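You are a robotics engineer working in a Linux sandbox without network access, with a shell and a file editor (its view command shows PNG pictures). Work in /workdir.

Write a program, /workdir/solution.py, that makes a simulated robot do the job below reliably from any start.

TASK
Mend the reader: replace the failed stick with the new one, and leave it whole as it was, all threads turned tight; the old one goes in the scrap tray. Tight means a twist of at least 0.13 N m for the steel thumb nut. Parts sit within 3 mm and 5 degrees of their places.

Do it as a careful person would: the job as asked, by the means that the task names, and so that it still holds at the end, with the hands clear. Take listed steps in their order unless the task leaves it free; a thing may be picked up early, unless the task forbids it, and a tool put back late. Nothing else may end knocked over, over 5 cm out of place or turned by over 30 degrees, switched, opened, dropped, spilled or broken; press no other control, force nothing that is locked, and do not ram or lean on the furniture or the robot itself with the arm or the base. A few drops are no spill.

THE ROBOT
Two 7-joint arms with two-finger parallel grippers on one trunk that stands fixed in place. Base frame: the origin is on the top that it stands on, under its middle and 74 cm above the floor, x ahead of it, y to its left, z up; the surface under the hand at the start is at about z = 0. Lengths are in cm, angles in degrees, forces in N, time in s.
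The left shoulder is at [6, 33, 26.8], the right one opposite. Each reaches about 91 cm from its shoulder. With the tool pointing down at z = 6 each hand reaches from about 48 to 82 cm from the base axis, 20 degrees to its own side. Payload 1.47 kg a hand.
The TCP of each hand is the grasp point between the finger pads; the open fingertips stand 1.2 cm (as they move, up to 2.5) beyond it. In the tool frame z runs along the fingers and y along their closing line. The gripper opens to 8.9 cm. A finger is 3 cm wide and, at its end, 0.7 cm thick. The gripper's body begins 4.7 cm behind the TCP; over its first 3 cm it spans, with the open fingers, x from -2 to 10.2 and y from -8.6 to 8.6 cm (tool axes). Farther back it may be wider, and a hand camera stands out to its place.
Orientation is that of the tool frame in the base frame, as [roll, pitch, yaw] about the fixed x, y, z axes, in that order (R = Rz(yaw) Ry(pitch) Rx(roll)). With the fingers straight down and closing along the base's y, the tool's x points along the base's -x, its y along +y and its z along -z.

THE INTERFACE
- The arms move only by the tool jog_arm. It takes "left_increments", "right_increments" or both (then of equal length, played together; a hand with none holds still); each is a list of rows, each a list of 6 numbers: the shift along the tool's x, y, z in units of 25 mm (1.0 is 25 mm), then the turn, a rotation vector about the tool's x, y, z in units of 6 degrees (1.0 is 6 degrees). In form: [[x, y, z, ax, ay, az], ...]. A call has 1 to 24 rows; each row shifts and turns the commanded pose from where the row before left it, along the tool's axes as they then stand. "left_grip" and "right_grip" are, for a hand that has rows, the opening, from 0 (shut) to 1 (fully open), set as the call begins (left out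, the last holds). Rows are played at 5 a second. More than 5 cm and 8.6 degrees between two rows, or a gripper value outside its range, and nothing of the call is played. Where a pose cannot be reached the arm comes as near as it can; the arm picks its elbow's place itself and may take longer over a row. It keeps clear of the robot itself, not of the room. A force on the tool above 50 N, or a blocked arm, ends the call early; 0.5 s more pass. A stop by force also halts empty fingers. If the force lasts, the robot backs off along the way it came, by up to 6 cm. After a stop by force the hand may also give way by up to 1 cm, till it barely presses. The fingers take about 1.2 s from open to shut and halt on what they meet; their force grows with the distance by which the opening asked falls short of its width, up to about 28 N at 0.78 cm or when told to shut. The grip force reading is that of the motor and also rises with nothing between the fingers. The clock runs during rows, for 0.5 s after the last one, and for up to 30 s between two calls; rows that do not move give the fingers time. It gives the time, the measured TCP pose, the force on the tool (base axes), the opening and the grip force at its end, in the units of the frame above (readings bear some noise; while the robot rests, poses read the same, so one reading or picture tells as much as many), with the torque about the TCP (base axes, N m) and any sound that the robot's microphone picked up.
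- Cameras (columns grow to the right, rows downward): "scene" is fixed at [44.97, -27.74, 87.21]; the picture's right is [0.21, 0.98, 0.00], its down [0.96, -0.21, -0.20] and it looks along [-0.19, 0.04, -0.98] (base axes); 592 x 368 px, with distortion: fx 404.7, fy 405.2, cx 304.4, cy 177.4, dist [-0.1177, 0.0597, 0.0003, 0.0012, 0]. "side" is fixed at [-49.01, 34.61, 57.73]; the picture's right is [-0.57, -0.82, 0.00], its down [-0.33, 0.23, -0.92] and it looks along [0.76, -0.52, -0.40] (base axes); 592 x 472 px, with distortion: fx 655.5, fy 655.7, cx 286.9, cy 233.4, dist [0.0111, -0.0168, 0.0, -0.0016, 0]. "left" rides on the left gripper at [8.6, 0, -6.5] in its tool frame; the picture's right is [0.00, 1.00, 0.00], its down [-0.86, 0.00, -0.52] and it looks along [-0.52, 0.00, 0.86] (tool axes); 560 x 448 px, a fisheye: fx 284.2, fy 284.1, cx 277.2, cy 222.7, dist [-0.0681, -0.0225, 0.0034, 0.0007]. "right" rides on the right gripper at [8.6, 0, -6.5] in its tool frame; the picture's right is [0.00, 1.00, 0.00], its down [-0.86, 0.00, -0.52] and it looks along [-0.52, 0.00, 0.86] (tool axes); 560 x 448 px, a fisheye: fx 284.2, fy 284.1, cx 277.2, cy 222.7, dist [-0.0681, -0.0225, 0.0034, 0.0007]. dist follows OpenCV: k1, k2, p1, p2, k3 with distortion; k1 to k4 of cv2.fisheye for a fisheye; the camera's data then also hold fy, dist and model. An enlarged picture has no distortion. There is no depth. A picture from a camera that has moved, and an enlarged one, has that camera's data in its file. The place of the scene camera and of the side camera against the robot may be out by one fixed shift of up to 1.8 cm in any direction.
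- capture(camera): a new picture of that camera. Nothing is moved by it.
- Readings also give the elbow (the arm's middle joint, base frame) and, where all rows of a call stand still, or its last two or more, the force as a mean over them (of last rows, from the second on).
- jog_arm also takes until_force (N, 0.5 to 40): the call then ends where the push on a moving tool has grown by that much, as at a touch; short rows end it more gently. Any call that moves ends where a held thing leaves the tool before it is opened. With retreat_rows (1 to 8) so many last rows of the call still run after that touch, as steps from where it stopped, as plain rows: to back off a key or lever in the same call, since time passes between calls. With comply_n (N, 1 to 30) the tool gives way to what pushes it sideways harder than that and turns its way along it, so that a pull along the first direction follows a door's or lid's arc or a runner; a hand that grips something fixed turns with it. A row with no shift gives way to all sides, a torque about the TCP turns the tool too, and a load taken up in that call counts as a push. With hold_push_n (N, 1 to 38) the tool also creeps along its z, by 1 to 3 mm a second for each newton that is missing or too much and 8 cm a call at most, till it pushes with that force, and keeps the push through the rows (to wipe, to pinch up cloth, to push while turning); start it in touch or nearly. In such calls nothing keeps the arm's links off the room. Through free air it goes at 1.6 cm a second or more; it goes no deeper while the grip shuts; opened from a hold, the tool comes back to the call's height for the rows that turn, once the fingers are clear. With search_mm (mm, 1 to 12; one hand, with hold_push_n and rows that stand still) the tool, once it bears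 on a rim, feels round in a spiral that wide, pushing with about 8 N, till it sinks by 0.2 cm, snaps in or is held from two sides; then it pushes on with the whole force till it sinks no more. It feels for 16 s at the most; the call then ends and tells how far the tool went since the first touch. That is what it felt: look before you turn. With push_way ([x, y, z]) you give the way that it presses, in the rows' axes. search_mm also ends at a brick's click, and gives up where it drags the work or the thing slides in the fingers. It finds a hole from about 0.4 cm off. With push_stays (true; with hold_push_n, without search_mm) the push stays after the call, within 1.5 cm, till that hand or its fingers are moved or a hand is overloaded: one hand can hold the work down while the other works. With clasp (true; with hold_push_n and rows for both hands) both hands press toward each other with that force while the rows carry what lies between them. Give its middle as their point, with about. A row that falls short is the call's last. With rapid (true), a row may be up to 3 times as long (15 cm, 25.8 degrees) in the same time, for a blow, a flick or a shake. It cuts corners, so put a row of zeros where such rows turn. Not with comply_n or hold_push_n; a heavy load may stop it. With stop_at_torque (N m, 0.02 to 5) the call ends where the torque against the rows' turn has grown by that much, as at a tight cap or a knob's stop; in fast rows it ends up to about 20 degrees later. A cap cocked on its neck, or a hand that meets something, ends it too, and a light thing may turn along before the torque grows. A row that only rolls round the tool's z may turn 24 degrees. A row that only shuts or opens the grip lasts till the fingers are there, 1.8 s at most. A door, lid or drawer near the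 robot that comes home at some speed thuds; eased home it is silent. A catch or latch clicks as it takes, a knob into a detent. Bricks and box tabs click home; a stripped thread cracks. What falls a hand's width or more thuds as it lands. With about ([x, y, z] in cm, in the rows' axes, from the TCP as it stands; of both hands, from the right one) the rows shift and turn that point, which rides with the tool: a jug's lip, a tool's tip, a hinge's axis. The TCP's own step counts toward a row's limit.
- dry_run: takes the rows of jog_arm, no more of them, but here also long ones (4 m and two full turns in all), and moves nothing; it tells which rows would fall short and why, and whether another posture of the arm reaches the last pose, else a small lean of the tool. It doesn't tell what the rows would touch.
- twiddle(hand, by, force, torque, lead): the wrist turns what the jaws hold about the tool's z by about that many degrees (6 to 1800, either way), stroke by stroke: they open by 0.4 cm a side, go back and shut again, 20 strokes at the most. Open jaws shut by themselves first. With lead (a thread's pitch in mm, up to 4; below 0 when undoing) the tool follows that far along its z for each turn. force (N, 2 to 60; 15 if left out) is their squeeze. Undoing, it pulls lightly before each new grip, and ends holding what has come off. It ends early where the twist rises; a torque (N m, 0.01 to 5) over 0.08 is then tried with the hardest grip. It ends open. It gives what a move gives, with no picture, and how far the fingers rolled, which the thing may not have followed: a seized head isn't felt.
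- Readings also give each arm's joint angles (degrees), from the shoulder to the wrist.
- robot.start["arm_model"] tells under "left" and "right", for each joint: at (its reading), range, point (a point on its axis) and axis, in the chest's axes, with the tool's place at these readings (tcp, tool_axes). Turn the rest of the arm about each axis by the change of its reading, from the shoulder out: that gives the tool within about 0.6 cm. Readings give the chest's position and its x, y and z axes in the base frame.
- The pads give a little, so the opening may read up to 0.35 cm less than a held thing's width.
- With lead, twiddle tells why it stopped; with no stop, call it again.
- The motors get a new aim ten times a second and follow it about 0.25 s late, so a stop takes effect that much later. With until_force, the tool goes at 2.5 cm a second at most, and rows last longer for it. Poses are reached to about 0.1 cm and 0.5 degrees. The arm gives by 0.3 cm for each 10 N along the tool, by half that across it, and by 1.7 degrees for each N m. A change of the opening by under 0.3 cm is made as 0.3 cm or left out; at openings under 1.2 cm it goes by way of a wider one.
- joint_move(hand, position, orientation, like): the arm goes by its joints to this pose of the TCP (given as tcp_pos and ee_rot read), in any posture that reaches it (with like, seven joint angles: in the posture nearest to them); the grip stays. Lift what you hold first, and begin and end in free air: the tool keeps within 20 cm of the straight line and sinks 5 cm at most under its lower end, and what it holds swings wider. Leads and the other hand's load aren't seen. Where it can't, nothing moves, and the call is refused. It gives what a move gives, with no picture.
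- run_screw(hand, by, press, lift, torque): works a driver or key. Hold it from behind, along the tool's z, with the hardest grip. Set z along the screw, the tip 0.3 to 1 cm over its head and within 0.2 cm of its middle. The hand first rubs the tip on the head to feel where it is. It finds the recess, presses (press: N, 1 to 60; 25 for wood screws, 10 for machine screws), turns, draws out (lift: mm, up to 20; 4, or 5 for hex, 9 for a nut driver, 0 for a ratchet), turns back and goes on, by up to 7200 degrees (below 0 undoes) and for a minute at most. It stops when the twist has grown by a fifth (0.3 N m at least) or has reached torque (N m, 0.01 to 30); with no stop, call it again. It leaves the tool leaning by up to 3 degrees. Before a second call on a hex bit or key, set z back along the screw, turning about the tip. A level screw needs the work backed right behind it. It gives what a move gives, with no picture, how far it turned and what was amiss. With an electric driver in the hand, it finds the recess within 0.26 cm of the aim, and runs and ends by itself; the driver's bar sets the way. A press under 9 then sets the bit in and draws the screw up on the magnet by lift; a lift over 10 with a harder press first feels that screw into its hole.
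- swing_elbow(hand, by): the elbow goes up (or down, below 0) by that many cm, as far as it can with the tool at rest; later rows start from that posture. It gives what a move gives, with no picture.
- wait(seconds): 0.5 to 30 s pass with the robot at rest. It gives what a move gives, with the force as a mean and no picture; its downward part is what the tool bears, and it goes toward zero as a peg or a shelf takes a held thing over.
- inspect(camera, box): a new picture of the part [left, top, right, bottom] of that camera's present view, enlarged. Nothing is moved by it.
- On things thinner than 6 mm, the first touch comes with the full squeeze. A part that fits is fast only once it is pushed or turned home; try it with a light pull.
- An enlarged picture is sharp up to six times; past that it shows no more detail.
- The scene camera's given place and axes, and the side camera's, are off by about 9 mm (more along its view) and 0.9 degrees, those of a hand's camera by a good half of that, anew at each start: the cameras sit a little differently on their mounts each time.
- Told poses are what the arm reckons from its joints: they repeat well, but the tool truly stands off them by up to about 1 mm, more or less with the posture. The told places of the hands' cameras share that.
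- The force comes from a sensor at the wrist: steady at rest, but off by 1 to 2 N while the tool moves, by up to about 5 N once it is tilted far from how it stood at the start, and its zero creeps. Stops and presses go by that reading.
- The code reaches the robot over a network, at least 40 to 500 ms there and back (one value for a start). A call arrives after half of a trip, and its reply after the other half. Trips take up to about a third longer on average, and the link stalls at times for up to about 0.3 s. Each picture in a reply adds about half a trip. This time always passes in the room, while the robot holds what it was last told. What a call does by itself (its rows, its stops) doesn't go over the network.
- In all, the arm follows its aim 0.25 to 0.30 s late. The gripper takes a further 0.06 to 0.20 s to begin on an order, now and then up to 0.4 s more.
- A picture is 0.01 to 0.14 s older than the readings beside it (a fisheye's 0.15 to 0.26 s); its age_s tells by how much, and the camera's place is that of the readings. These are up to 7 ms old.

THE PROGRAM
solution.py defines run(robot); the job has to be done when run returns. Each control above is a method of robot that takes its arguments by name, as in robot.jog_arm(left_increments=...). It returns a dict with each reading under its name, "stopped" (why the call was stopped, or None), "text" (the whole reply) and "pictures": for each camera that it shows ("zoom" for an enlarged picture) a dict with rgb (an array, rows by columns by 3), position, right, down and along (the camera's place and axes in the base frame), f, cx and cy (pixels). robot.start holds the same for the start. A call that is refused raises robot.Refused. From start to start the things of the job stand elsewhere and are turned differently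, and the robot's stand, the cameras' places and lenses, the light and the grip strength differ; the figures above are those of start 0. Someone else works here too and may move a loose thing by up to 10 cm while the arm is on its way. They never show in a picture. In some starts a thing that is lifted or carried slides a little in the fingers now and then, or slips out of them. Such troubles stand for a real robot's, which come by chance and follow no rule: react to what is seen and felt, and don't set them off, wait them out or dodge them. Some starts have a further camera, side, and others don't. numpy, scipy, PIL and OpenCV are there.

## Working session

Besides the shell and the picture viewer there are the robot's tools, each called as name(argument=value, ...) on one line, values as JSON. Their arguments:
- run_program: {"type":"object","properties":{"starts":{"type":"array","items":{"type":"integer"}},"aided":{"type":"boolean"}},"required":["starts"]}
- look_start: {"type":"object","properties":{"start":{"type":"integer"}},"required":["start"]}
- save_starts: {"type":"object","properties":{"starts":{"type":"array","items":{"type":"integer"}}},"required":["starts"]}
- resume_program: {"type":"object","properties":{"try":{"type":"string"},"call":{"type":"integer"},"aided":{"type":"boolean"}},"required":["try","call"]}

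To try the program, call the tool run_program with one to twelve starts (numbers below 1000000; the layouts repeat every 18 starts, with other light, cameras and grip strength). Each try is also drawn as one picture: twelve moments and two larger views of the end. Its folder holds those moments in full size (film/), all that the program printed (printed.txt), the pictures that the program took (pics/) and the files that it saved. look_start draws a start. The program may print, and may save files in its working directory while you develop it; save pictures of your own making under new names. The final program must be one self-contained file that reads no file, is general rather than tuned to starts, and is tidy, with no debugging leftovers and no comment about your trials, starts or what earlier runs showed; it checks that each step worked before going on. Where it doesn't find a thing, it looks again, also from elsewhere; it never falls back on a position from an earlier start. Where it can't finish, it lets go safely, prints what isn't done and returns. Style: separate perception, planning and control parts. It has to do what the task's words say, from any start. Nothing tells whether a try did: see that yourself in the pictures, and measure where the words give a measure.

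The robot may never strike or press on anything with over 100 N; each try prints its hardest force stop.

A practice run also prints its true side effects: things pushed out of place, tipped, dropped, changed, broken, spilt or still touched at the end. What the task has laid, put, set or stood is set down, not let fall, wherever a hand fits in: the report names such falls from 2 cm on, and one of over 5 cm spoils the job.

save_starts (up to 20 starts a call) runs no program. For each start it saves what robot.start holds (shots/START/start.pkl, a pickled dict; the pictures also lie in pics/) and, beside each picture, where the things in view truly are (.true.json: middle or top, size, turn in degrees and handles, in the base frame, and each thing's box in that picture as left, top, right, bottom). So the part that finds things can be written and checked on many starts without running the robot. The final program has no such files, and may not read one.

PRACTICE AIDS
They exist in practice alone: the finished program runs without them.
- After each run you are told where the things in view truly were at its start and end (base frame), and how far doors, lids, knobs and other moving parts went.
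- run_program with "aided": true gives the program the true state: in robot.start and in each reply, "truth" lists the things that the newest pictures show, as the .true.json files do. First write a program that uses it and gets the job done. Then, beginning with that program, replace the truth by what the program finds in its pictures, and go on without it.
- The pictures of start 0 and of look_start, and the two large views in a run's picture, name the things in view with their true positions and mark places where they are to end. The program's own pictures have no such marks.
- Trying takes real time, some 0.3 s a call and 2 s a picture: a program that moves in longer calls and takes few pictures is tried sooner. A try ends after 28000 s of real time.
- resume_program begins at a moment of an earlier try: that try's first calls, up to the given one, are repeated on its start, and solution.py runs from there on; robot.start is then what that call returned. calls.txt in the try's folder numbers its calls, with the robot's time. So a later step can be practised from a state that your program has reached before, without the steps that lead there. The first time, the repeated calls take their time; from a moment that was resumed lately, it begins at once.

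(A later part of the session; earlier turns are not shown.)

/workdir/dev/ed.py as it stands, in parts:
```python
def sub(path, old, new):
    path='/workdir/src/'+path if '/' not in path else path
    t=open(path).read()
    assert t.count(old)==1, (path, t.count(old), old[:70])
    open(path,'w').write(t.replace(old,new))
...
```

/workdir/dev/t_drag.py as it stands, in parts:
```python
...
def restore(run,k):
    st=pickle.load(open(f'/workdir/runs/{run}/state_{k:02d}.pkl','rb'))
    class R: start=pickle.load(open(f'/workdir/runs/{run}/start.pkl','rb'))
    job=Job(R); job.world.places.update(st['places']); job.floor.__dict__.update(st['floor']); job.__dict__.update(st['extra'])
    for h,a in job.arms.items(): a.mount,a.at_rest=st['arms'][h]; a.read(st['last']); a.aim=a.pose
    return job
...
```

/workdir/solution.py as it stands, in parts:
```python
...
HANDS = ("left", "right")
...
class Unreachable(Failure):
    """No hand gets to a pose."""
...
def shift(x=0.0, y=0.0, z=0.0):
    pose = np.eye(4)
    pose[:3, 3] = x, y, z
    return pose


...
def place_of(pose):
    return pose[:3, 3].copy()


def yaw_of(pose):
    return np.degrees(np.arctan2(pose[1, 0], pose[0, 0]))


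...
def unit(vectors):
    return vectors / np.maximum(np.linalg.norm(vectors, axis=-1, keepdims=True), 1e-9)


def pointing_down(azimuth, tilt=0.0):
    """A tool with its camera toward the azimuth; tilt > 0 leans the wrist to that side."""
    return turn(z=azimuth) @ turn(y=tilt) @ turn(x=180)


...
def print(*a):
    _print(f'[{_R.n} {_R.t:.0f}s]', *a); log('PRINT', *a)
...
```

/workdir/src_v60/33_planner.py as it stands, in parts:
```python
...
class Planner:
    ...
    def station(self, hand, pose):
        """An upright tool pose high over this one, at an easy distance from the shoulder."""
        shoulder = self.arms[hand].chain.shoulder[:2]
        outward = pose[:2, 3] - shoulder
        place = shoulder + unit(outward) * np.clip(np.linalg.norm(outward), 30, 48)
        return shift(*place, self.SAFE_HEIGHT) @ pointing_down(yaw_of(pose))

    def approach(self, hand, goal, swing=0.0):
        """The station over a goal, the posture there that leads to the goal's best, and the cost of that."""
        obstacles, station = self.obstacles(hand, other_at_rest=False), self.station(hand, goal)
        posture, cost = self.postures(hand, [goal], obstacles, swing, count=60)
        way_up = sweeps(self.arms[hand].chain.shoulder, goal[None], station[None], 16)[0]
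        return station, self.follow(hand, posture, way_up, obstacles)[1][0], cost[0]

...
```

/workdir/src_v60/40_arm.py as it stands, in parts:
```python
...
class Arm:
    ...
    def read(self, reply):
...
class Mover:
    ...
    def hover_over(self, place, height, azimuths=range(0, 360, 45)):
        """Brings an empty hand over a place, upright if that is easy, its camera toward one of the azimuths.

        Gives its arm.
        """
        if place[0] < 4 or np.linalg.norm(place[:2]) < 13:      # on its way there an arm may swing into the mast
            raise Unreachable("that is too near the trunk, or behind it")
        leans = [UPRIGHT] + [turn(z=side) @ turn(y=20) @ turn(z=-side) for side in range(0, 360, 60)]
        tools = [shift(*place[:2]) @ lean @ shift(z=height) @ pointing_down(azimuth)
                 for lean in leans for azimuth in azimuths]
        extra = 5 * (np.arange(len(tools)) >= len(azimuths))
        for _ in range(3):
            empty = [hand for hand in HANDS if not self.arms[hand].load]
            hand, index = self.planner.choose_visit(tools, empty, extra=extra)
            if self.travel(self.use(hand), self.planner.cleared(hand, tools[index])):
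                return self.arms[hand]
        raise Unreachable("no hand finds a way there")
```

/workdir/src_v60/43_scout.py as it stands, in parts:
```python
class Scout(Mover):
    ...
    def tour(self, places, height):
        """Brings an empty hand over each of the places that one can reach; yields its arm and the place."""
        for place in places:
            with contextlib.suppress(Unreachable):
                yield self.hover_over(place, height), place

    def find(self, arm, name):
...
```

```bash
cd /workdir && dev/lg.sh 064_start243 466 700 | grep -E "PRINT|FAIL|FALLEN .* [23] |STOP|TRAVEL False|hold_push" | cut -c1-170 | head -40; cat src/50_job.py
```

```text
 468 984.5 FAIL in travel the new stick slipped out of the fingers
 468 984.5 FAIL in move_part the new stick slipped out of the fingers
 468 984.5 PRINT Trouble: the new stick slipped out of the fingers; looking for it.
 481 1055.9 FALLEN new stick 2 0.79 [15.49 -23.32 0.89] yaw -136.6 lean 178.4 ERR [0.1 0.08 0.1] yaw 0.4 tilt 90
 481 1055.9 FALLEN new stick 2 0.40 [15.41 -23.22 0.44] yaw -138.1 lean 3.4 ERR [0.01 0.19 0.44] yaw -1.1 tilt 90
 481 1055.9 FALLEN new stick 2 0.40 [15.41 -23.22 0.45] yaw -138.0 lean 3.4 ERR [0.01 0.19 0.44] yaw -1.0 tilt 90
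 481 1055.9 FALLEN new stick 2 0.46 [15.41 -23.21 0.71] yaw -137.2 lean 147.8 ERR [0.16 0.03 -0.03] yaw -0.2 tilt 90
 481 1055.9 FALLEN new stick 2 0.13 [14.8 -22.12 1.62] yaw -137.5 lean 109.7 ERR [-0.85 1.54 1.08] yaw -0.5 tilt 90
 484 1082.2 FALLEN new stick 3 0.91 [15.49 -23.39 0.79] yaw -137.1 lean 179.6 ERR [0.09 -0.01 -0.01] yaw -0.1 tilt 90
 494 1111.5 l 14 [0.89 0.01 0.91 0.01 0.01 -0.04] force=3.5 -> [16.8, 0.68, 4.42] [-180.0, 45.0, 8.2] F [0.4, 0.4, 0.4] T [-0.01, 0.03, 0.03] w 2.21 STOP row 8 (left hand
 514 1210.2 FALLEN new stick 2 0.93 [17.1 0.63 0.77] yaw -172.5 lean 13.3 ERR [0.08 -0.05 0.03] yaw 0.5 tilt 77
 514 1210.2 FALLEN new stick 2 0.94 [17.1 0.63 0.77] yaw -172.5 lean 13.3 ERR [0.08 -0.05 0.03] yaw 0.5 tilt 77
 514 1210.2 FALLEN new stick 2 0.00 [18.81 1.19 -0.07] yaw 12.9 lean 105.8 ERR [1.41 0.05 -1.34] yaw 5.9 tilt 77
 514 1210.2 FALLEN new stick 2 0.02 [20.42 1.24 2.42] yaw 5.9 lean 147.0 ERR [3.02 0.31 0.84] yaw -1.1 tilt 77
 514 1210.2 FALLEN new stick 2 0.25 [17.16 0.65 1.56] yaw -172.1 lean 166.2 ERR [0.32 -0.01 0.04] yaw 0.9 tilt 77
 517 1228.9 FALLEN new stick 3 0.89 [17.11 0.62 0.78] yaw -172.4 lean 13.2 ERR [0.09 -0.05 0.03] yaw 0.6 tilt 77
 526 1253.4 l 15 [0.35 0 1.26 -0.04 -0.04 0.03] force=3.5 -> [17.12, -21.69, 3.03] [-179.9, 15.7, 83.4] F [0.3, 0.1, -0.1] T [-0.05, 0.03, 0.0] w 2.21 STOP row 9 (left ha
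 572 1367.6 r 9 [0.54 0.01 0.95 0.03 0.04 -0.03] force=4 -> [25.64, -20.85, 4.09] [179.9, 30.0, -52.2] F [-1.0, -0.1, 0.6] T [-0.05, -0.14, -0.08] w 0.0 STOP row 7 (right
 612 1442.2 l 4 [-0.16 0.03 2.21 0.11 -1.91 -0.04] -> [19.03, -9.87, 5.74] [-179.2, 2.2, 127.9] F [-0.6, -1.0, 1.0] T [0.08, 0.04, 0.02] w 0.44 STOP row 4 (left hand): th
 614 1445.3 FAIL in thread_on the plug slipped out of the fingers
 614 1445.3 FAIL in slide_on the plug slipped out of the fingers
 614 1445.3 FAIL in move_part the plug slipped out of the fingers
 614 1445.3 PRINT Trouble: the plug slipped out of the fingers; looking for it.
 624 1469.2 FALLEN plug 2 0.89 [18.49 -10.45 2.] yaw 120.5 lean 90.0 ERR [0 -0.06 0] yaw 0.5 tilt 90
 624 1469.2 FALLEN plug 2 0.00 [18.22 -10.85 1.17] yaw 2.5 lean 13.8 ERR [-0.09 -0.3 -0.62] yaw 62.5 tilt 90
 624 1469.2 FALLEN plug 2 0.00 [18.18 -10.77 1.11] yaw -8.0 lean 9.3 ERR [-0.12 -0.24 -0.67] yaw 52.0 tilt 90
 624 1469.2 FALLEN plug 2 0.44 [18.16 -10.59 2.25] yaw 175.3 lean 170.3 ERR [-0.14 -0.13 0.03] yaw 55.3 tilt 90
 627 1479.7 FALLEN plug 3 0.83 [18.5 -10.44 1.97] yaw -60.8 lean 89.9 ERR [0.01 -0.05 -0.03] yaw -0.8 tilt 90
 636 1501.4 l 15 [0.01 0.01 1.31 -0.03 0.04 -0.02] force=3.5 -> [2.53, -16.54, 2.71] [-179.9, 0.7, -171.8] F [0.3, 0.2, 1.1] T [0.1, -0.02, 0.02] w 1.47 STOP row 9 (left 
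 653 1534.8 FALLEN plug 2 0.88 [4.39 -16.46 0.76] yaw 99.8 lean 90.4 ERR [0.07 0.01 -0.04] yaw 1.8 tilt 90
 653 1534.8 FALLEN plug 2 0.27 [3.46 -16.45 0.2] yaw 33.4 lean 22.9 ERR [-0.56 0.02 -0.4] yaw -64.6 tilt 90
 653 1534.8 FALLEN plug 2 0.35 [3.43 -16.47 0.29] yaw 27.7 lean 25.9 ERR [-0.58 -0.01 -0.31] yaw -70.3 tilt 90
 653 1534.8 FALLEN plug 2 0.43 [3.6 -16.76 1.35] yaw 174.9 lean 143.1 ERR [-0.39 -0.19 0.37] yaw 76.9 tilt 90
 658 1553.5 FALLEN plug 3 0.88 [4.39 -16.47 0.77] yaw -82.6 lean 90.1 ERR [0.07 0 -0.03] yaw -0.6 tilt 90
 668 1576.8 l 4 [0.17 0 0.29 0 0 0] force=7 -> [9.47, -13.62, 3.17] [179.8, 30.7, -52.1] F [-0.2, -0.3, 0.9] T [0.03, -0.04, 0.0] w 1.45 STOP row 4 (left hand) touch
 694 1622.7 l 9 [0 -0.01 1.11 -0.09 0 -0.03] force=4 -> [19.5, -9.57, 5.42] [-179.7, 0.0, -51.8] F [0.4, -0.5, 0.5] T [0.07, 0.05, 0.02] w 0.0 STOP row 7 (left hand) touc


# ======================================================================================
# The job
# ======================================================================================

class Job(Handler):
    SWING = 23.5        # how far the jaws may roll to each side beside the hood
    TIGHT, JUST_TIGHT = 0.22, 0.17      # N m, the second for jaws that slip; the task asks for 0.13 at least
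    PLUG_HOLDS, STICK_HOLDS = (36, 38, 40), (25, 32, 36)    # how hard the reader is held down, from try to try

    def __init__(self, robot):
        super().__init__(robot)
        self.seats = dict(SEATS)

    def steps(self):
        first, second = NUTS
        return [("find the reader, the new stick and the tray", self.survey),
                ("take the first nut off", lambda: self.remove_nut(first)),
                ("take the second nut off", lambda: self.remove_nut(second)),
                ("take the hood off", lambda: self.transfer("hood")),
                ("take the heat sink off", lambda: self.transfer("heat sink")),
                ("look into the reader", self.look_inside),
                ("pull the plug", self.pull_plug),
                ("put the plug aside", lambda: self.transfer("plug")),
                ("draw the old stick from its socket", self.unseat_stick),
                ("put the old stick in the tray", self.scrap_stick),
                ("lay the new stick in", self.lay_stick),
                ("push the new stick home", self.seat_stick),
                ("push the plug in", self.fit_plug),
                ("put the heat sink on", lambda: self.fit_cover("heat sink")),
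                ("put the hood on", lambda: self.fit_cover("hood")),
                ("put the first nut on", lambda: self.fit_nut(first)),
                ("tighten the first nut", lambda: self.tighten(first)),
                ("put the second nut on", lambda: self.fit_nut(second)),
                ("tighten the second nut", lambda: self.tighten(second)),
                ("check the work", self.check)]

    def seat(self, name):
        return self.world.pose("reader") @ self.seats[name]

    # ---- finding things

    def survey(self):
        world = self.world
        for name in SEATS:
            if name != "new stick":
                world.put(name, SEATS[name], "reader")
        self.discover("reader")
        self.map_table()
        for hand in HANDS[::-1]:
            self.calibrate(self.use(hand))
        self.align_overhead()
        self.discover("tray")
        self.discover("new stick")
        self.map_table()

    def look_over(self, name):
        """Looks at a thing from straight above; gives the arm that did."""
        for _ in range(4):
            pose = self.world.pose(name)
            arm = self.hover_over(place_of(pose), 12, yaw_of(pose) + np.arange(0, 360, 45))
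            if self.locate(arm, name):
                return arm
        raise Failure(f"the {name} does not stay where it is seen")

    def look_inside(self):
        """Only the open reader shows at which end its socket is."""
        before = self.world.pose("reader")
        self.look_over("reader")
        if apart(before, self.world.pose("reader"))[1] > 90:
            for name in ("heat sink", "hood", *NUTS):
                self.seats[name] = turn(z=180) @ self.seats[name]

    # ---- nuts

    def grab_nut(self, nut, way):
        """Puts open jaws round a nut, rolled back for a stroke; gives the arm and that pose."""
        for _ in range(3):
            arm, grasp = self.reach_for(nut, swing=self.SWING)
            start = self.seat(nut) @ grasp @ turn(z=-way * self.SWING)
            if self.come_down(arm, start):
                return arm, start
            arm.rise(self.HOVER)
        raise Failure(f"the fingers can't get round the {nut}")

    def stroke(self, arm, way, firm, slow=False, **options):
        """Shuts the jaws and rolls them through one stroke; way 1 tightens and -1 undoes."""
        rows = 12 if slow else 2
        roll = [0, 0, 0, 0, 0, way * 2 * self.SWING / rows]
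        stopped = arm.jog([STILL] + [roll] * rows, NUT_GRASP.width - (1.0 if firm else 0.4), **options)
        if abs(arm.opening - NUT_GRASP.width) > 0.3:
            raise Failure("the nut is not between the fingers")
        return stopped

    def swing_back(self, arm, start):
        roll = np.clip(between(arm.aim, start)[5] / 2, -24, 24)
        arm.jog([STILL] + [[0, 0, 0, 0, 0, roll]] * 2, NUT_GRASP.width + 0.6)

    def loosen(self, arm, start):
        """Undoes a nut in firm, brisk strokes until one meets no more twist; tells whether that came about."""
        for count in range(5):
            self.stroke(arm, -1, firm=True)
            self.swing_back(arm, start)
            stopped = self.stroke(arm, -1, firm=True, slow=count > 0, stop_at_torque=self.JUST_TIGHT)
            self.swing_back(arm, start)
            if not stopped:
                return True
        return False

    def unscrew(self, nut):
        arm, start = self.grab_nut(nut, -1)
        if not self.loosen(arm, start):
            raise Failure(f"the {nut} is too tight for the fingers")
        for count in range(3, 80):
            self.stroke(arm, -1, firm=False)
            if count >= 42 and count % 3 == 0 and self.light_pull(arm) < 1.6:
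                arm.grip(NUT_GRASP.opening)
                arm.rise(self.HOVER)
                self.world.put(nut, raised(self.seats[nut], THREAD_LENGTH), "reader")
                return
            self.swing_back(arm, start)
        raise Failure(f"the {nut} does not come off its thread")

    def remove_nut(self, nut):
        if self.world.parent(nut) == "reader":
            self.unscrew(nut)
        self.transfer(nut)

    @staticmethod
    def light_pull(arm):
        """Pulls lightly at what the jaws hold and lets it down again; gives the force that it withstood."""
        rest, lift = arm.force, arm.step_along(UP, 0.13)
        arm.jog([lift, lift, STILL, STILL])
        pull = rest[2] - arm.force[2]
        arm.jog([-lift, -lift])
        return pull

    def fit_nut(self, nut):
        self.transfer(nut, [Place("reader", raised(self.seats[nut], THREAD_LENGTH))], self.start_nut, self.SWING)

    def start_nut(self, arm, pose):
        """Lowers a nut onto its thread.  One that is upside down, which doesn't show, sinks past the thread's start."""
        if not self.thread_on(arm, pose, STUD_TOP - pose[2, 3]):
            return False
        arm.feel(raised(arm.aim, -self.height_over(arm, pose) - THREAD_LENGTH), 5, 0.1)
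        if self.height_over(arm, pose) < -0.27:
            self.turn_over(arm.load)
            self.fallen[arm.load] = []
            return False
        return self.height_over(arm, pose) < 0.18

    def run_down(self, arm, start):
        """Turns a nut until two strokes in a row have ended at the full twist; tells whether they did."""
        stops = 0
        for count in range(70):
            twist = self.TIGHT if count < 56 else self.JUST_TIGHT
            near_end = stops > 0 or not 0 < count < 40
            stopped = self.stroke(arm, 1, firm=near_end, slow=near_end, stop_at_torque=twist)
            stops = stops + 1 if stopped and "torque" in stopped else 0
            if stops == 2:      # a stop swings the hand back a little, so a short roll forward comes last
                arm.jog([[0, 0, 0, 0, 0, min(6, 2 * self.SWING - between(start, arm.aim)[5])], STILL])
                return True
            self.swing_back(arm, start)
        return False

    def tighten(self, nut):
        for _ in range(2):
            arm, start = self.grab_nut(nut, 1)
            tight = self.run_down(arm, start)
            arm.grip(NUT_GRASP.opening)
            arm.rise(self.HOVER)
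            self.world.put(nut, self.seats[nut], "reader")
            self.locate(arm, nut, self.seat(nut))
            seen = self.refit(arm, nut, (0.5, 0.5, 0, 0, 0, 0))
            if tight and seen and near(nut, self.seat(nut), self.world.pose(nut), 0.25, 4):
                return
        raise Failure(f"the {nut} does not come tight on the hood")

    # ---- covers

    def fit_cover(self, name):
        place = Place("reader", self.seats[name])
        self.transfer(name, [place], functools.partial(self.slide_on, depth=STUD_TOP - place.offset[2, 3]))

    # ---- work with two hands

    def take_places(self, holds, works):
        """Brings one hand near a hold on the reader and the other near its work on it.

        Gives the holding arm, its tool pose, the working arm and its pose in the reader's frame.
        """
        world = self.world
        for _ in range(4):
            hand, *chosen = self.planner.choose_pair(*[[(world.pose("reader") @ pose, *rest) for pose, *rest in options]
                                                       for options in (holds, works)])
            holder, worker = self.use(hand), self.arms[other_hand(hand)]
            hold, work = holds[chosen[0]], works[chosen[1]]
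            if self.stand_by(holder, *hold[:2]):
                tool = world.pose("reader") @ hold[0]
                if self.stand_by(worker, *work[:2]):
                    return holder, tool, worker, work[0]
            self.stand_back(holder, worker)
        raise Failure("the hands do not get to their places at the reader")

    def stand_by(self, arm, pose, opening):
        tool = self.world.pose("reader") @ pose
        arm.grip(opening)
        return self.travel(arm, tool @ shift(z=-5.5), tool) and self.locate(arm, "reader")

    def stand_back(self, holder, worker):
        """Draws the free hands back along their fingers, and sends the holding one away."""
        for arm in (worker, holder):
            if not arm.at_rest and not arm.load:
                arm.move(arm.pose @ shift(z=-8), pace=1.5)
        self.rest(holder)

    def join_in(self, worker, work, grasp):
        """Grips with the second hand once the first has its hold; tells whether that went well."""
        if not self.locate(worker, "reader", self.world.pose("reader") @ work):
            return False
        tool = self.world.pose("reader") @ work
        return self.come_down(worker, tool, -tool[:3, 2]) and self.close_on(worker, grasp)

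    @staticmethod
    def press_down(arm, tool, force, until_click=False):
        """Leans shut fingers on the reader until they bear this force."""
        if arm.feel(raised(tool, 0.7), 6, 0.5):
            return False
        arm.zero_force()
        arm.feel(raised(tool, -0.4), 4, 0.15)
        return arm.is_at(tool, 0.4) and arm.bear(force, until_click)

    def draw_plug(self, arm, limit):
        """Pulls at the gripped plug until it is free, for a click may also be the stick's, and lifts it out."""
        tool = arm.pose
        for _ in range(3):
            if not arm.urge(UP, limit, 1.2):
                break
            if arm.push[2] > -3.5:
                arm.feel(raised(tool, 1.6), 8, 0.2)
                break
        is_out = arm.push[2] > -3.5 and abs(arm.opening - GRASPS["plug"].width) < 0.25
        arm.ease()
        if is_out:
            self.attach(arm, "plug", tool)

    def pull_plug(self):
        grasp = GRASPS["plug"]
        for force in self.PLUG_HOLDS:
            if self.world.parent("plug") != "reader":
                return
            holder, hold, worker, work = self.take_places(stick_presses(), plug_grasps())
            to_socket = self.world.pose("reader")[:3, 0]    # a press away from it would unseat the stick
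            if self.press_down(holder, hold, force * UP - 3 * to_socket) and self.join_in(worker, work, grasp):
                self.draw_plug(worker, 0.6 * force + 5)
            holder.ease()
            is_lost = worker.opening < grasp.width - 0.25
            if not worker.load:
                worker.grip(grasp.opening)
            self.stand_back(holder, worker)
            if is_lost:
                self.confirm(worker, "plug")
        if self.world.parent("plug") == "reader":
            raise Failure("the plug does not come out")

    def fit_plug(self):
        """Stands the plug in its hole and presses it home; without a click it has to withstand a light pull."""
        places = [Place("reader", raised(SEATS["plug"], PLUG_PROUD) @ turn(z=yaw), abs(yaw) / 40)
                  for yaw in (0, -12, 12)]
        for _ in range(3):
            self.transfer("plug", places, functools.partial(self.slide_on, depth=PIN_LENGTH - PLUG_PROUD))
            if self.press_plug() or self.plug_holds():
                return self.world.put("plug", SEATS["plug"], "reader")
        raise Failure("the plug does not go home")

    def press_plug(self):
        """Presses on the plug with shut fingers; tells whether it clicked."""
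        poses, _, costs = map(np.array, zip(*plug_presses()))
        for _ in range(4):
            hand, index = self.planner.choose_visit(self.world.pose("reader") @ poses, extra=costs)
            arm = self.use(hand)
            if self.stand_by(arm, poses[index], 0.0):
                self.press_down(arm, self.world.pose("reader") @ poses[index], 39 * UP, until_click=True)
                clicked = bool(arm.heard)
                arm.ease()
                arm.rise(self.HOVER)
                return clicked
        return False

    def plug_holds(self):
        arm, grasp = self.reach_for("plug")
        holds = (self.come_down(arm, self.world.pose("plug") @ grasp) and self.close_on(arm, GRASPS["plug"])
                 and self.light_pull(arm) > 2.5)
        arm.grip(GRASPS["plug"].opening)
        arm.rise(self.HOVER)
        return holds

    def slide_stick(self, name, way, travel, force):
        """Pushes (way 1) or pulls (-1) the stick in the bay while the other hand holds the reader down."""
        works = [(self.world.offset(name) @ shift(-0.1) @ pose, STICK_GRASP.opening, cost)
                 for pose, cost in grasps_of(name)]
        holder, hold, worker, work = self.take_places(plate_presses(), works)
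        if self.press_down(holder, hold, force * UP) and self.join_in(worker, work, STICK_GRASP):
            tool, along = worker.pose, way * self.world.pose("reader")[:3, 0]
            if way > 0:
                worker.bear(4 * UP)
            if worker.urge(along, force + 3, travel) and way < 0:
                worker.ease()
                worker.feel(shift(*travel * along) @ tool, 4, 0.1)
            worker.ease()
        worker.grip(STICK_GRASP.opening)
        holder.ease()
        self.stand_back(holder, worker)
        self.measure_stick(worker, name)

    def measure_stick(self, arm, name):
        """Looks how far the stick lies behind its seat, if need be also from other sides."""
        self.world.put(name, self.seats[name] @ shift(-STICK_TRAVEL / 2), "reader")
        for height in (None, 12, 17):
            if height:
                arm = self.hover_over(place_of(self.seat(name)), height, yaw_of(arm.pose) + np.arange(60, 301, 40))
            self.locate(arm, "reader")
            if self.refit(arm, name, (0.7, 0.15, 0, 0, 0, 1.5)):
                self.locate(arm, "reader")
                return
        raise Failure(f"the {name} is not in the bay")

    def stick_gap(self, name):
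        return self.seats[name][0, 3] - self.world.offset(name)[0, 3]

    def unseat_stick(self):
        self.measure_stick(self.look_over("reader"), "old stick")
        for force in self.STICK_HOLDS:
            self.slide_stick("old stick", -1, max(STICK_TRAVEL - self.stick_gap("old stick"), 0.1), force)
            if self.stick_gap("old stick") > STICK_TRAVEL - 0.14:
                return
        raise Failure("the old stick does not leave its socket")

    def seat_stick(self):
        for force in self.STICK_HOLDS:
            self.slide_stick("new stick", 1, self.stick_gap("new stick") + 0.6, force)
            if self.stick_gap("new stick") < 0.12:
                self.world.put("new stick", self.seats["new stick"], "reader")
                return
        raise Failure("the new stick does not go home")

    # ---- sticks

    def scrap_stick(self):
        places = [Place("tray", flat(x, 0, TRAY_FLOOR, yaw) @ shift(0.28), abs(x) / 2)
                  for x in (0, -1.2, 1.2) for yaw in (0, 180)]
        self.transfer("old stick", places, self.set_down)

    def lay_stick(self):
        place = Place("reader", SEATS["new stick"] @ shift(-STICK_TRAVEL - 0.04))
        self.transfer("new stick", [place], functools.partial(self.slide_on, depth=0.45))

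    # ---- the end

    def check(self):
        """A last look at the whole reader; then the hands go away."""
        self.look_over("reader")
        self.clear_view()

    def back_off(self):
        """Takes the strain off the hands and draws them back from their work."""
        for arm in self.arms.values():
            with contextlib.suppress(Failure):
                if not arm.at_rest:
                    arm.ease()
                    if not arm.load and arm.asked_opening < arm.opening - 0.2:
                        arm.grip(arm.opening + 1.1)
        for arm in self.arms.values():
            with contextlib.suppress(Failure):
                if arm.pose[2, 3] < 12:
                    arm.feel(raised(arm.pose, 3) if arm.load else arm.pose @ shift(z=-8), 8, 0.5)

    def attempt(self, step):
        """Does a step, and begins it anew if it fails; the third failure is final."""
        for arm in self.arms.values():
            arm.dead_ends.clear()
        for _ in range(2):
            try:
                return step()
            except Failure as trouble:
                print(f"Trouble: {trouble}; beginning the step again.")
                self.back_off()
        return step()

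    def let_go(self):
        """Sets down what is still held, if need be where the hand is, and takes the hands away."""
        self.back_off()
        for arm in self.arms.values():
            with contextlib.suppress(Failure):
                if arm.load:
                    self.transfer(arm.load)
            with contextlib.suppress(Failure):
                if arm.load:
                    arm.feel(raised(arm.pose, -arm.pose[2, 3]), 4, 0.4)
                    self.release(arm, Place(None, self.world.pose(arm.load)))
        with contextlib.suppress(Failure):
            self.clear_view()


def run(robot):
    job = Job(robot)
    steps = job.steps()
    for index, (label, step) in enumerate(steps):
        try:
            job.attempt(step)
        except Exception as trouble:    # whatever it is, the hands must let go safely
            print(f"Could not {label}: {trouble}.")
            job.let_go()
            print("Not done: " + "; ".join(label for label, _ in steps[index:]) + ".")
            return
    print("The reader is mended.")
```

```bash
cd /workdir && cat > /tmp/e4.py <<'E'
exec(open('/workdir/dev/ed.py').read())
sub('40_arm.py','''        if place[0] < 4 or np.linalg.norm(place[:2]) < 13:      # on its way there an arm may swing into the mast
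            raise Unreachable("that is too near the trunk, or behind it")
''','')
sub('43_scout.py','''        for place in places:
            with contextlib.suppress(Unreachable):
                yield self.hover_over(place, height), place''','''        for place in places:
            if place[0] > 4 and np.linalg.norm(place[:2]) > 13:     # neither at the trunk nor behind it
                with contextlib.suppress(Unreachable):
                    yield self.hover_over(place, height), place''')
sub('33_planner.py','''        place = shoulder + unit(outward) * np.clip(np.linalg.norm(outward), 30, 48)
        return shift(*place, self.SAFE_HEIGHT) @ pointing_down(yaw_of(pose))''','''        x, y = shoulder + unit(outward) * np.clip(np.linalg.norm(outward), 30, 48)
        if abs(y) < 20:     # a move by joints swings wide, so it ends well ahead of the mast
            x = max(x, 12)
        return shift(x, y, self.SAFE_HEIGHT) @ pointing_down(yaw_of(pose))''')
E
python3 /tmp/e4.py && python3 dev/undefined.py && rm -rf src_v61 && cp -r src src_v61 && python3 dev/build.py final && wc -l solution.py && grep -nE "CONFIG|truth|open\(|pickle|imwrite|print\(" solution.py | cut -c1-140; head -24 solution.py
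python3 - <<'E'
import pickle,numpy as np
__name__='x'; exec(open('/workdir/dev/t_drag.py').read())
job=restore('064_start243',12)
for h in HANDS:
    for p in ((4.4,-16.5),(25,-10),(2,15)):
        s,q,c=job.planner.approach(h,shift(*p,8)@pointing_down(0)); print(h,p,place_of(s).round(1),round(c,1))
E
for r in 054 055 056 062 063; do echo $r $(grep -h "^END" runs/${r}_*/printed.txt | awk '{print $7}' | sort -n | tr '\n' ' ') "| done:" $(stat -c %y runs/${r}_*/film.png | cut -c12-16 | sort | sed -n '1p;$p' | tr '\n' ' ') "| first:" $(stat -c %y runs/${r}_*/state_00.pkl | cut -c12-16 | sort | sed -n '1p;$p'| tr '\n' ' '); done
```

```text
undefined {}
attrs set()
unused []
long lines []
2972 solution.py
802:def imprint(view, shape, pose, face):
844:        edges, spots = imprint(view, shape, flat(*middle, 0, yaw) @ rest, face)
1641:    def footprint(name):
1650:        terrain, footprint = self.floor.terrain(self.world, [name]), 1.15 * self.footprint(name)
1698:            footprints = places[:, None] + carry(rotation, self.footprint(name))
2531:                print(f"Trouble: {drop}; looking for it.")
2534:                print(f"Trouble: {trouble}; trying another way.")
2942:                print(f"Trouble: {trouble}; beginning the step again.")
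2968:            print(f"Could not {label}: {trouble}.")
2970:            print("Not done: " + "; ".join(label for label, _ in steps[index:]) + ".")
2972:    print("The reader is mended.")
"""Mends the reader: takes it apart, swaps the stick and builds it up again.

Lengths are in cm, angles in degrees, forces in N.  Poses are 4 x 4 matrices in the
robot's base frame.  The file has five parts: geometry, part models, perception,
planning and control; the job itself is at the end.
"""
import collections
import contextlib
import copy
import functools
import itertools

import cv2
import numpy as np
from scipy.spatial.transform import Rotation

HANDS = ("left", "right")


class Failure(Exception):
    """A step did not work."""


class Unreachable(Failure):
left (4.4, -16.5) [ 12. -15.  34.] 6.6
left (25, -10) [ 25. -10.  34.] 5.6
left (2, 15) [12.   3.7 34. ] 7.5
right (4.4, -16.5) [12.  -3.1 34. ] 18.2
right (25, -10) [25.1 -9.9 34. ] 52.8
right (2, 15) [12.  14.8 34. ] 10.3
054 2284 2323 2342 2389 2414 2528 2531 2539 2543 2560 2644 2778 | done: 00:00 00:00 | first: 22:18 22:20
055 2041 2135 2171 2185 2209 2240 2277 2327 2385 2568 2602 2669 | done: 00:00 00:00 | first: 23:36 23:37
056 696 784 2049 2081 2140 2178 2281 2289 2440 2495 3284 4694 | done: 00:00 00:00 | first: 00:26 00:26
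062 2182 2229 2271 2280 2320 2338 2351 2354 2476 2535 2570 3610 | done: 00:00 00:00 | first: 06:16 06:17
063 2397 2455 2467 2479 2558 2621 2741 2873 3299 3329 3687 5376 | done: 00:00 00:00 | first: 07:57 07:58
```

run_program(starts=[237,238,239,240,241,242,244,245,246,247])

```text
start 237: the program ran to its end; ended at 1541 s after 836 calls; force stops 1, the hardest at 56 N; side effects: none; picture: runs/065_start237/film.png
truly, at the start (base frame, cm): reader base middle [25.8, 5.0, 2.0], turned -93.0 degrees; heat sink middle [25.8, 5.0, 3.1], turned -93.0 degrees; fan hood middle [25.8, 5.0, 3.8], turned -93.0 degrees; new stick middle [22.4, -21.6, 0.4], turned 33.0 degrees; steel thumb nut middle [26.2, 13.0, 3.5], turned -93.0 degrees; steel thumb nut middle [25.4, -3.0, 3.5], turned -93.0 degrees; scrap tray top [10.8, -18.5, 0.4], turned -55.0 degrees; reader leaflet middle [59.9, 3.1, 13.3], turned -86.0 degrees; side panel middle [38.5, 26.7, 5.8], turned -90.0 degrees; side panel middle [42.1, 26.7, 5.8], turned -90.0 degrees; red thumb nut middle [28.5, 18.2, 0.6], turned -90.0 degrees; red thumb nut middle [28.5, 23.7, 0.6], turned -90.0 degrees; side panel holder middle [40.0, 26.7, 0.8], turned -90.0 degrees; backup cell middle [19.5, 19.2, 2.5], turned -90.0 degrees; dust filter middle [20.5, 29.1, 4.0], turned -90.0 degrees; case fan middle [20.5, 25.7, 2.9], turned -90.0 degrees
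truly, at the end (base frame, cm): reader base middle [26.0, 5.1, 2.0], turned -94.0 degrees; heat sink middle [26.0, 5.1, 3.1], turned -94.0 degrees; fan hood middle [26.0, 5.1, 3.8], turned -95.0 degrees; new stick middle [26.0, 4.8, 1.8], turned -4.0 degrees; steel thumb nut middle [26.6, 13.1, 3.5], turned -43.0 degrees; steel thumb nut middle [25.4, -2.9, 3.5], turned 56.0 degrees; failed stick middle [10.2, -17.6, 0.8], turned -146.0 degrees; scrap tray top [10.8, -18.6, 0.4], turned -55.0 degrees
The reader is mended.

start 238: the program ran to its end; ended at 1519 s after 869 calls; force stops 0; side effects: none; picture: runs/065_start238/film.png
truly, at the start (base frame, cm): reader base middle [30.1, 5.2, 2.0], turned -92.0 degrees; heat sink middle [30.1, 5.2, 3.1], turned -92.0 degrees; fan hood middle [30.1, 5.2, 3.8], turned -92.0 degrees; new stick middle [12.5, -11.9, 0.4], turned -13.0 degrees; steel thumb nut middle [30.3, 13.2, 3.5], turned -92.0 degrees; steel thumb nut middle [29.8, -2.8, 3.5], turned -92.0 degrees; scrap tray top [30.2, -12.1, 0.4], turned 2.0 degrees; side panel middle [42.1, 26.7, 5.8], turned -90.0 degrees; side panel middle [38.5, 26.7, 5.8], turned -90.0 degrees; reader leaflet middle [56.2, -15.0, 13.3], turned -85.0 degrees; side panel holder middle [40.0, 26.7, 0.8], turned -90.0 degrees; red thumb nut middle [28.5, 18.2, 0.6], turned -90.0 degrees; red thumb nut middle [28.5, 23.7, 0.6], turned -90.0 degrees; scrap tray middle [30.2, -12.1, 1.1], turned 2.0 degrees; red thumb nut middle [28.5, 29.2, 0.6], turned -90.0 degrees; backup cell middle [19.5, 19.2, 2.5], turned -90.0 degrees
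truly, at the end (base frame, cm): reader base middle [30.2, 5.2, 2.0], turned -93.0 degrees; heat sink middle [30.2, 5.2, 3.1], turned -93.0 degrees; fan hood middle [30.3, 5.3, 3.8], turned -93.0 degrees; new stick middle [30.2, 4.9, 1.8], turned -3.0 degrees; retaining plug middle [30.4, 9.4, 1.8], turned -143.0 degrees; steel thumb nut middle [30.6, 13.2, 3.5], turned 121.0 degrees; steel thumb nut middle [29.8, -2.8, 3.5], turned 149.0 degrees; failed stick middle [30.4, -12.1, 0.8], turned -88.0 degrees; scrap tray top [30.2, -12.1, 0.4], turned 2.0 degrees
The reader is mended.

start 239: the program ran to its end; ended at 1670 s after 883 calls; force stops 0; side effects: none; picture: runs/065_start239/film.png
truly, at the start (base frame, cm): reader base middle [21.0, -3.7, 2.0], turned -110.0 degrees; heat sink middle [21.0, -3.7, 3.1], turned -110.0 degrees; fan hood middle [21.0, -3.7, 3.8], turned -110.0 degrees; new stick middle [21.9, -29.5, 0.4], turned -24.0 degrees; steel thumb nut middle [23.7, 3.8, 3.5], turned -110.0 degrees; steel thumb nut middle [18.3, -11.2, 3.5], turned -110.0 degrees; scrap tray top [35.0, -22.6, 0.4], turned -149.0 degrees; side panel middle [47.1, 21.7, 5.8], turned -90.0 degrees; side panel middle [43.5, 21.7, 5.8], turned -90.0 degrees; reader leaflet middle [58.6, -18.4, 13.3], turned -90.0 degrees; scrap tray middle [35.0, -22.6, 1.1], turned -149.0 degrees; red thumb nut middle [33.5, 13.2, 0.6], turned -90.0 degrees; side panel holder middle [45.0, 21.7, 0.8], turned -90.0 degrees; red thumb nut middle [33.5, 18.7, 0.6], turned -90.0 degrees; backup cell middle [24.5, 14.2, 2.5], turned -90.0 degrees; red thumb nut middle [33.5, 24.2, 0.6], turned -90.0 degrees
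truly, at the end (base frame, cm): reader base middle [21.2, -3.8, 2.0], turned -108.0 degrees; heat sink middle [21.1, -3.8, 3.1], turned -108.0 degrees; fan hood middle [21.2, -3.7, 3.8], turned -109.0 degrees; new stick middle [21.1, -4.1, 1.8], turned -18.0 degrees; steel thumb nut middle [23.7, 3.8, 3.5], turned -77.0 degrees; steel thumb nut middle [18.6, -11.4, 3.5], turned -17.0 degrees; failed stick middle [35.0, -22.6, 0.8], turned 121.0 degrees; scrap tray top [35.0, -22.6, 0.4], turned -149.0 degrees
The reader is mended.

start 240: the program ran to its end; ended at 1598 s after 861 calls; force stops 0; side effects: none; picture: runs/065_start240/film.png
truly, at the start (base frame, cm): reader base middle [18.1, 5.8, 2.0], turned -55.0 degrees; heat sink middle [18.1, 5.8, 3.1], turned -55.0 degrees; fan hood middle [18.1, 5.8, 3.8], turned -55.0 degrees; new stick middle [12.8, -19.3, 0.4], turned 9.0 degrees; steel thumb nut middle [13.5, 12.3, 3.5], turned -55.0 degrees; steel thumb nut middle [22.7, -0.8, 3.5], turned -55.0 degrees; scrap tray top [30.6, -15.4, 0.4], turned -32.0 degrees; reader leaflet middle [55.8, -6.3, 13.3], turned -91.0 degrees; side panel middle [38.5, 26.7, 5.8], turned -90.0 degrees; side panel middle [42.1, 26.7, 5.8], turned -90.0 degrees; side panel holder middle [40.0, 26.7, 0.8], turned -90.0 degrees; scrap tray middle [30.6, -15.4, 1.1], turned -32.0 degrees; red thumb nut middle [28.5, 23.7, 0.6], turned -90.0 degrees; red thumb nut middle [28.5, 29.2, 0.6], turned -90.0 degrees; red thumb nut middle [28.5, 18.2, 0.6], turned -90.0 degrees; dust filter middle [20.5, 29.1, 4.0], turned -90.0 degrees
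truly, at the end (base frame, cm): reader base middle [18.2, 5.7, 2.0], turned -55.0 degrees; heat sink middle [18.3, 5.7, 3.1], turned -56.0 degrees; fan hood middle [18.3, 5.7, 3.8], turned -56.0 degrees; new stick middle [18.4, 5.5, 1.8], turned 35.0 degrees; retaining plug middle [15.9, 9.2, 1.8], turned 34.0 degrees; steel thumb nut middle [13.7, 12.3, 3.5], turned -37.0 degrees; steel thumb nut middle [22.8, -0.9, 3.5], turned 6.0 degrees; failed stick middle [30.3, -15.1, 0.8], turned -122.0 degrees; scrap tray top [30.6, -15.4, 0.4], turned -32.0 degrees
The reader is mended.

start 241: the program ran to its end; ended at 1574 s after 846 calls; force stops 0; side effects: none; picture: runs/065_start241/film.png
truly, at the start (base frame, cm): reader base middle [36.9, -3.7, 2.0], turned -64.0 degrees; heat sink middle [36.9, -3.7, 3.1], turned -64.0 degrees; fan hood middle [36.9, -3.7, 3.8], turned -64.0 degrees; new stick middle [34.5, -24.7, 0.4], turned 27.0 degrees; steel thumb nut middle [33.4, 3.5, 3.5], turned -64.0 degrees; steel thumb nut middle [40.5, -10.8, 3.5], turned -64.0 degrees; scrap tray top [15.9, -14.6, 0.4], turned 4.0 degrees; reader leaflet middle [61.2, -12.6, 13.3], turned -90.0 degrees; side panel middle [43.5, 26.7, 5.8], turned -90.0 degrees; side panel middle [47.1, 26.7, 5.8], turned -90.0 degrees; red thumb nut middle [33.5, 18.2, 0.6], turned -90.0 degrees; backup cell middle [24.5, 19.2, 2.5], turned -90.0 degrees; red thumb nut middle [33.5, 23.7, 0.6], turned -90.0 degrees; case fan middle [25.5, 25.7, 2.9], turned -90.0 degrees; dust filter middle [25.5, 29.1, 4.0], turned -90.0 degrees; side panel holder middle [45.0, 26.7, 0.8], turned -90.0 degrees
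truly, at the end (base frame, cm): reader base middle [37.0, -3.7, 2.0], turned -64.0 degrees; heat sink middle [37.0, -3.8, 3.1], turned -64.0 degrees; fan hood middle [37.0, -3.8, 3.8], turned -64.0 degrees; new stick middle [37.1, -4.0, 1.8], turned 26.0 degrees; retaining plug middle [35.1, 0.0, 1.8], turned 116.0 degrees; steel thumb nut middle [33.5, 3.4, 3.5], turned -155.0 degrees; steel thumb nut middle [40.5, -10.9, 3.5], turned 51.0 degrees; failed stick middle [16.3, -14.4, 0.8], turned 94.0 degrees; scrap tray top [15.9, -14.6, 0.4], turned 4.0 degrees
The reader is mended.

start 242: the program ran to its end; ended at 1764 s after 862 calls; force stops 0; side effects: none; picture: runs/065_start242/film.png
truly, at the start (base frame, cm): reader base middle [19.3, 2.0, 2.0], turned -108.0 degrees; heat sink middle [19.3, 2.0, 3.1], turned -108.0 degrees; fan hood middle [19.3, 2.0, 3.8], turned -108.0 degrees; new stick middle [21.9, -29.2, 0.4], turned 15.0 degrees; steel thumb nut middle [21.7, 9.6, 3.5], turned -108.0 degrees; steel thumb nut middle [16.9, -5.6, 3.5], turned -108.0 degrees; scrap tray top [35.8, -21.1, 0.4], turned -76.0 degrees; side panel middle [43.5, 21.7, 5.8], turned -90.0 degrees; scrap tray middle [35.8, -21.1, 1.1], turned -76.0 degrees; side panel middle [47.1, 21.7, 5.8], turned -90.0 degrees; reader leaflet middle [61.9, -15.9, 13.3], turned -85.0 degrees; red thumb nut middle [33.5, 13.2, 0.6], turned -90.0 degrees; backup cell middle [24.5, 14.2, 2.5], turned -90.0 degrees; red thumb nut middle [33.5, 18.7, 0.6], turned -90.0 degrees; case fan middle [25.5, 20.7, 2.9], turned -90.0 degrees; dust filter middle [25.5, 24.1, 4.0], turned -90.0 degrees
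truly, at the end (base frame, cm): reader base middle [19.3, 2.2, 2.0], turned -108.0 degrees; heat sink middle [19.3, 2.1, 3.1], turned -108.0 degrees; fan hood middle [19.3, 2.1, 3.8], turned -108.0 degrees; new stick middle [19.2, 1.9, 1.8], turned -18.0 degrees; steel thumb nut middle [21.8, 9.8, 3.5], turned -55.0 degrees; steel thumb nut middle [16.8, -5.4, 3.5], turned 12.0 degrees; failed stick middle [36.1, -21.2, 0.8], turned -166.0 degrees; scrap tray top [35.8, -21.1, 0.4], turned -76.0 degrees
The reader is mended.

start 244: the program ran to its end; ended at 1918 s after 905 calls; force stops 0; side effects: none; picture: runs/065_start244/film.png
truly, at the start (base frame, cm): reader base middle [21.5, 2.7, 2.0], turned -88.0 degrees; heat sink middle [21.5, 2.7, 3.1], turned -88.0 degrees; fan hood middle [21.5, 2.7, 3.8], turned -88.0 degrees; new stick middle [27.9, -12.6, 0.4], turned 3.0 degrees; steel thumb nut middle [21.2, 10.7, 3.5], turned -88.0 degrees; steel thumb nut middle [21.7, -5.3, 3.5], turned -88.0 degrees; scrap tray top [35.0, -23.3, 0.4], turned -90.0 degrees; scrap tray middle [35.0, -23.3, 1.1], turned -90.0 degrees; reader leaflet middle [61.2, -15.5, 13.3], turned -86.0 degrees; side panel middle [43.5, 26.7, 5.8], turned -90.0 degrees; side panel middle [47.1, 26.7, 5.8], turned -90.0 degrees; red thumb nut middle [33.5, 18.2, 0.6], turned -90.0 degrees; backup cell middle [24.5, 19.2, 2.5], turned -90.0 degrees; red thumb nut middle [33.5, 23.7, 0.6], turned -90.0 degrees; case fan middle [25.5, 25.7, 2.9], turned -90.0 degrees; dust filter middle [25.5, 29.1, 4.0], turned -90.0 degrees
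truly, at the end (base frame, cm): reader base middle [21.4, 2.6, 2.0], turned -88.0 degrees; heat sink middle [21.4, 2.7, 3.1], turned -88.0 degrees; fan hood middle [21.4, 2.6, 3.8], turned -88.0 degrees; new stick middle [21.4, 2.3, 1.8], turned 2.0 degrees; retaining plug middle [21.3, 6.8, 1.8], turned 94.0 degrees; steel thumb nut middle [21.1, 10.6, 3.5], turned -1.0 degrees; steel thumb nut middle [21.7, -5.4, 3.5], turned -30.0 degrees; failed stick middle [35.2, -23.3, 0.8], turned -180.0 degrees; scrap tray top [35.0, -23.3, 0.4], turned -90.0 degrees
Trouble: the new stick slipped out of the fingers; looking for it.
Trouble: the fingers can't get at the new stick where it lies; trying another way.
The reader is mended.

start 245: the program ran to its end; ended at 1562 s after 840 calls; force stops 0; side effects: none; picture: runs/065_start245/film.png
truly, at the start (base frame, cm): reader base middle [24.2, -6.5, 2.0], turned -87.0 degrees; heat sink middle [24.2, -6.5, 3.1], turned -87.0 degrees; fan hood middle [24.2, -6.5, 3.8], turned -87.0 degrees; new stick middle [11.3, -13.2, 0.4], turned -18.0 degrees; steel thumb nut middle [23.8, 1.5, 3.5], turned -87.0 degrees; steel thumb nut middle [24.6, -14.5, 3.5], turned -87.0 degrees; failed stick middle [24.2, -6.8, 1.8], turned 3.0 degrees; scrap tray top [35.7, -22.7, 0.4], turned 111.0 degrees; reader leaflet middle [61.4, -14.4, 13.3], turned -78.0 degrees; side panel middle [47.1, 21.7, 5.8], turned -90.0 degrees; side panel middle [43.5, 21.7, 5.8], turned -90.0 degrees; side panel holder middle [45.0, 21.7, 0.8], turned -90.0 degrees; scrap tray middle [35.7, -22.7, 1.1], turned 111.0 degrees; red thumb nut middle [33.5, 13.2, 0.6], turned -90.0 degrees; red thumb nut middle [33.5,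 18.7, 0.6], turned -90.0 degrees; backup cell middle [24.5, 14.2, 2.5], turned -90.0 degrees
truly, at the end (base frame, cm): reader base middle [24.2, -6.4, 2.0], turned -87.0 degrees; heat sink middle [24.2, -6.4, 3.1], turned -87.0 degrees; fan hood middle [24.3, -6.4, 3.8], turned -87.0 degrees; new stick middle [24.3, -6.7, 1.8], turned 3.0 degrees; steel thumb nut middle [23.9, 1.6, 3.5], turned -90.0 degrees; steel thumb nut middle [24.6, -14.4, 3.5], turned 3.0 degrees; failed stick middle [35.7, -22.7, 0.8], turned 21.0 degrees; scrap tray top [35.7, -22.7, 0.4], turned 111.0 degrees
The reader is mended.

start 246: the program ran to its end; ended at 1760 s after 827 calls; force stops 0; side effects: none; picture: runs/065_start246/film.png
truly, at the start (base frame, cm): reader base middle [32.8, -4.5, 2.0], turned -50.0 degrees; heat sink middle [32.8, -4.5, 3.1], turned -50.0 degrees; fan hood middle [32.8, -4.5, 3.8], turned -50.0 degrees; new stick middle [18.9, -10.0, 0.4], turned 26.0 degrees; steel thumb nut middle [27.7, 1.7, 3.5], turned -50.0 degrees; steel thumb nut middle [38.0, -10.6, 3.5], turned -50.0 degrees; scrap tray top [35.0, -23.3, 0.4], turned -90.0 degrees; scrap tray middle [35.0, -23.3, 1.1], turned -90.0 degrees; reader leaflet middle [57.7, -14.8, 13.3], turned -96.0 degrees; side panel middle [43.5, 26.7, 5.8], turned -90.0 degrees; red thumb nut middle [33.5, 18.2, 0.6], turned -90.0 degrees; side panel middle [47.1, 26.7, 5.8], turned -90.0 degrees; backup cell middle [24.5, 19.2, 2.5], turned -90.0 degrees; red thumb nut middle [33.5, 23.7, 0.6], turned -90.0 degrees; case fan middle [25.5, 25.7, 2.9], turned -90.0 degrees; side panel holder middle [45.0, 26.7, 0.8], turned -90.0 degrees
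truly, at the end (base frame, cm): reader base middle [32.8, -4.5, 2.0], turned -50.0 degrees; heat sink middle [32.9, -4.5, 3.1], turned -50.0 degrees; fan hood middle [32.9, -4.5, 3.8], turned -51.0 degrees; new stick middle [33.1, -4.7, 1.8], turned 40.0 degrees; steel thumb nut middle [27.7, 1.7, 3.5], turned 94.0 degrees; steel thumb nut middle [38.0, -10.6, 3.5], turned 68.0 degrees; failed stick middle [35.0, -23.6, 0.8], turned 0.0 degrees; scrap tray top [35.0, -23.3, 0.4], turned -90.0 degrees
The reader is mended.

start 247: the program ran to its end; ended at 1608 s after 844 calls; force stops 0; side effects: none; picture: runs/065_start247/film.png
truly, at the start (base frame, cm): reader base middle [25.6, -4.8, 2.0], turned -78.0 degrees; heat sink middle [25.6, -4.8, 3.1], turned -78.0 degrees; fan hood middle [25.6, -4.8, 3.8], turned -78.0 degrees; new stick middle [15.1, -23.6, 0.4], turned 29.0 degrees; steel thumb nut middle [24.0, 3.0, 3.5], turned -78.0 degrees; steel thumb nut middle [27.2, -12.6, 3.5], turned -78.0 degrees; failed stick middle [25.7, -5.1, 1.8], turned 12.0 degrees; scrap tray top [32.2, -21.7, 0.4], turned 10.0 degrees; side panel middle [42.1, 16.7, 5.8], turned -90.0 degrees; side panel middle [38.5, 16.7, 5.8], turned -90.0 degrees; reader leaflet middle [56.1, -21.5, 13.3], turned -88.0 degrees; side panel holder middle [40.0, 16.7, 0.8], turned -90.0 degrees; red thumb nut middle [28.5, 8.2, 0.6], turned -90.0 degrees; scrap tray middle [32.2, -21.7, 1.1], turned 10.0 degrees; red thumb nut middle [28.5, 13.7, 0.6], turned -90.0 degrees; red thumb nut middle [28.5, 19.2, 0.6], turned -90.0 degrees
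truly, at the end (base frame, cm): reader base middle [25.6, -4.6, 2.0], turned -79.0 degrees; heat sink middle [25.6, -4.6, 3.1], turned -79.0 degrees; fan hood middle [25.6, -4.6, 3.8], turned -79.0 degrees; new stick middle [25.7, -4.9, 1.8], turned 11.0 degrees; retaining plug middle [24.8, -0.5, 1.8], turned 124.0 degrees; steel thumb nut middle [24.0, 3.3, 3.5], turned 75.0 degrees; steel thumb nut middle [27.1, -12.4, 3.5], turned 43.0 degrees; failed stick middle [31.9, -21.8, 0.8], turned 100.0 degrees; scrap tray top [32.2, -21.7, 0.4], turned 10.0 degrees
The reader is mended.
```

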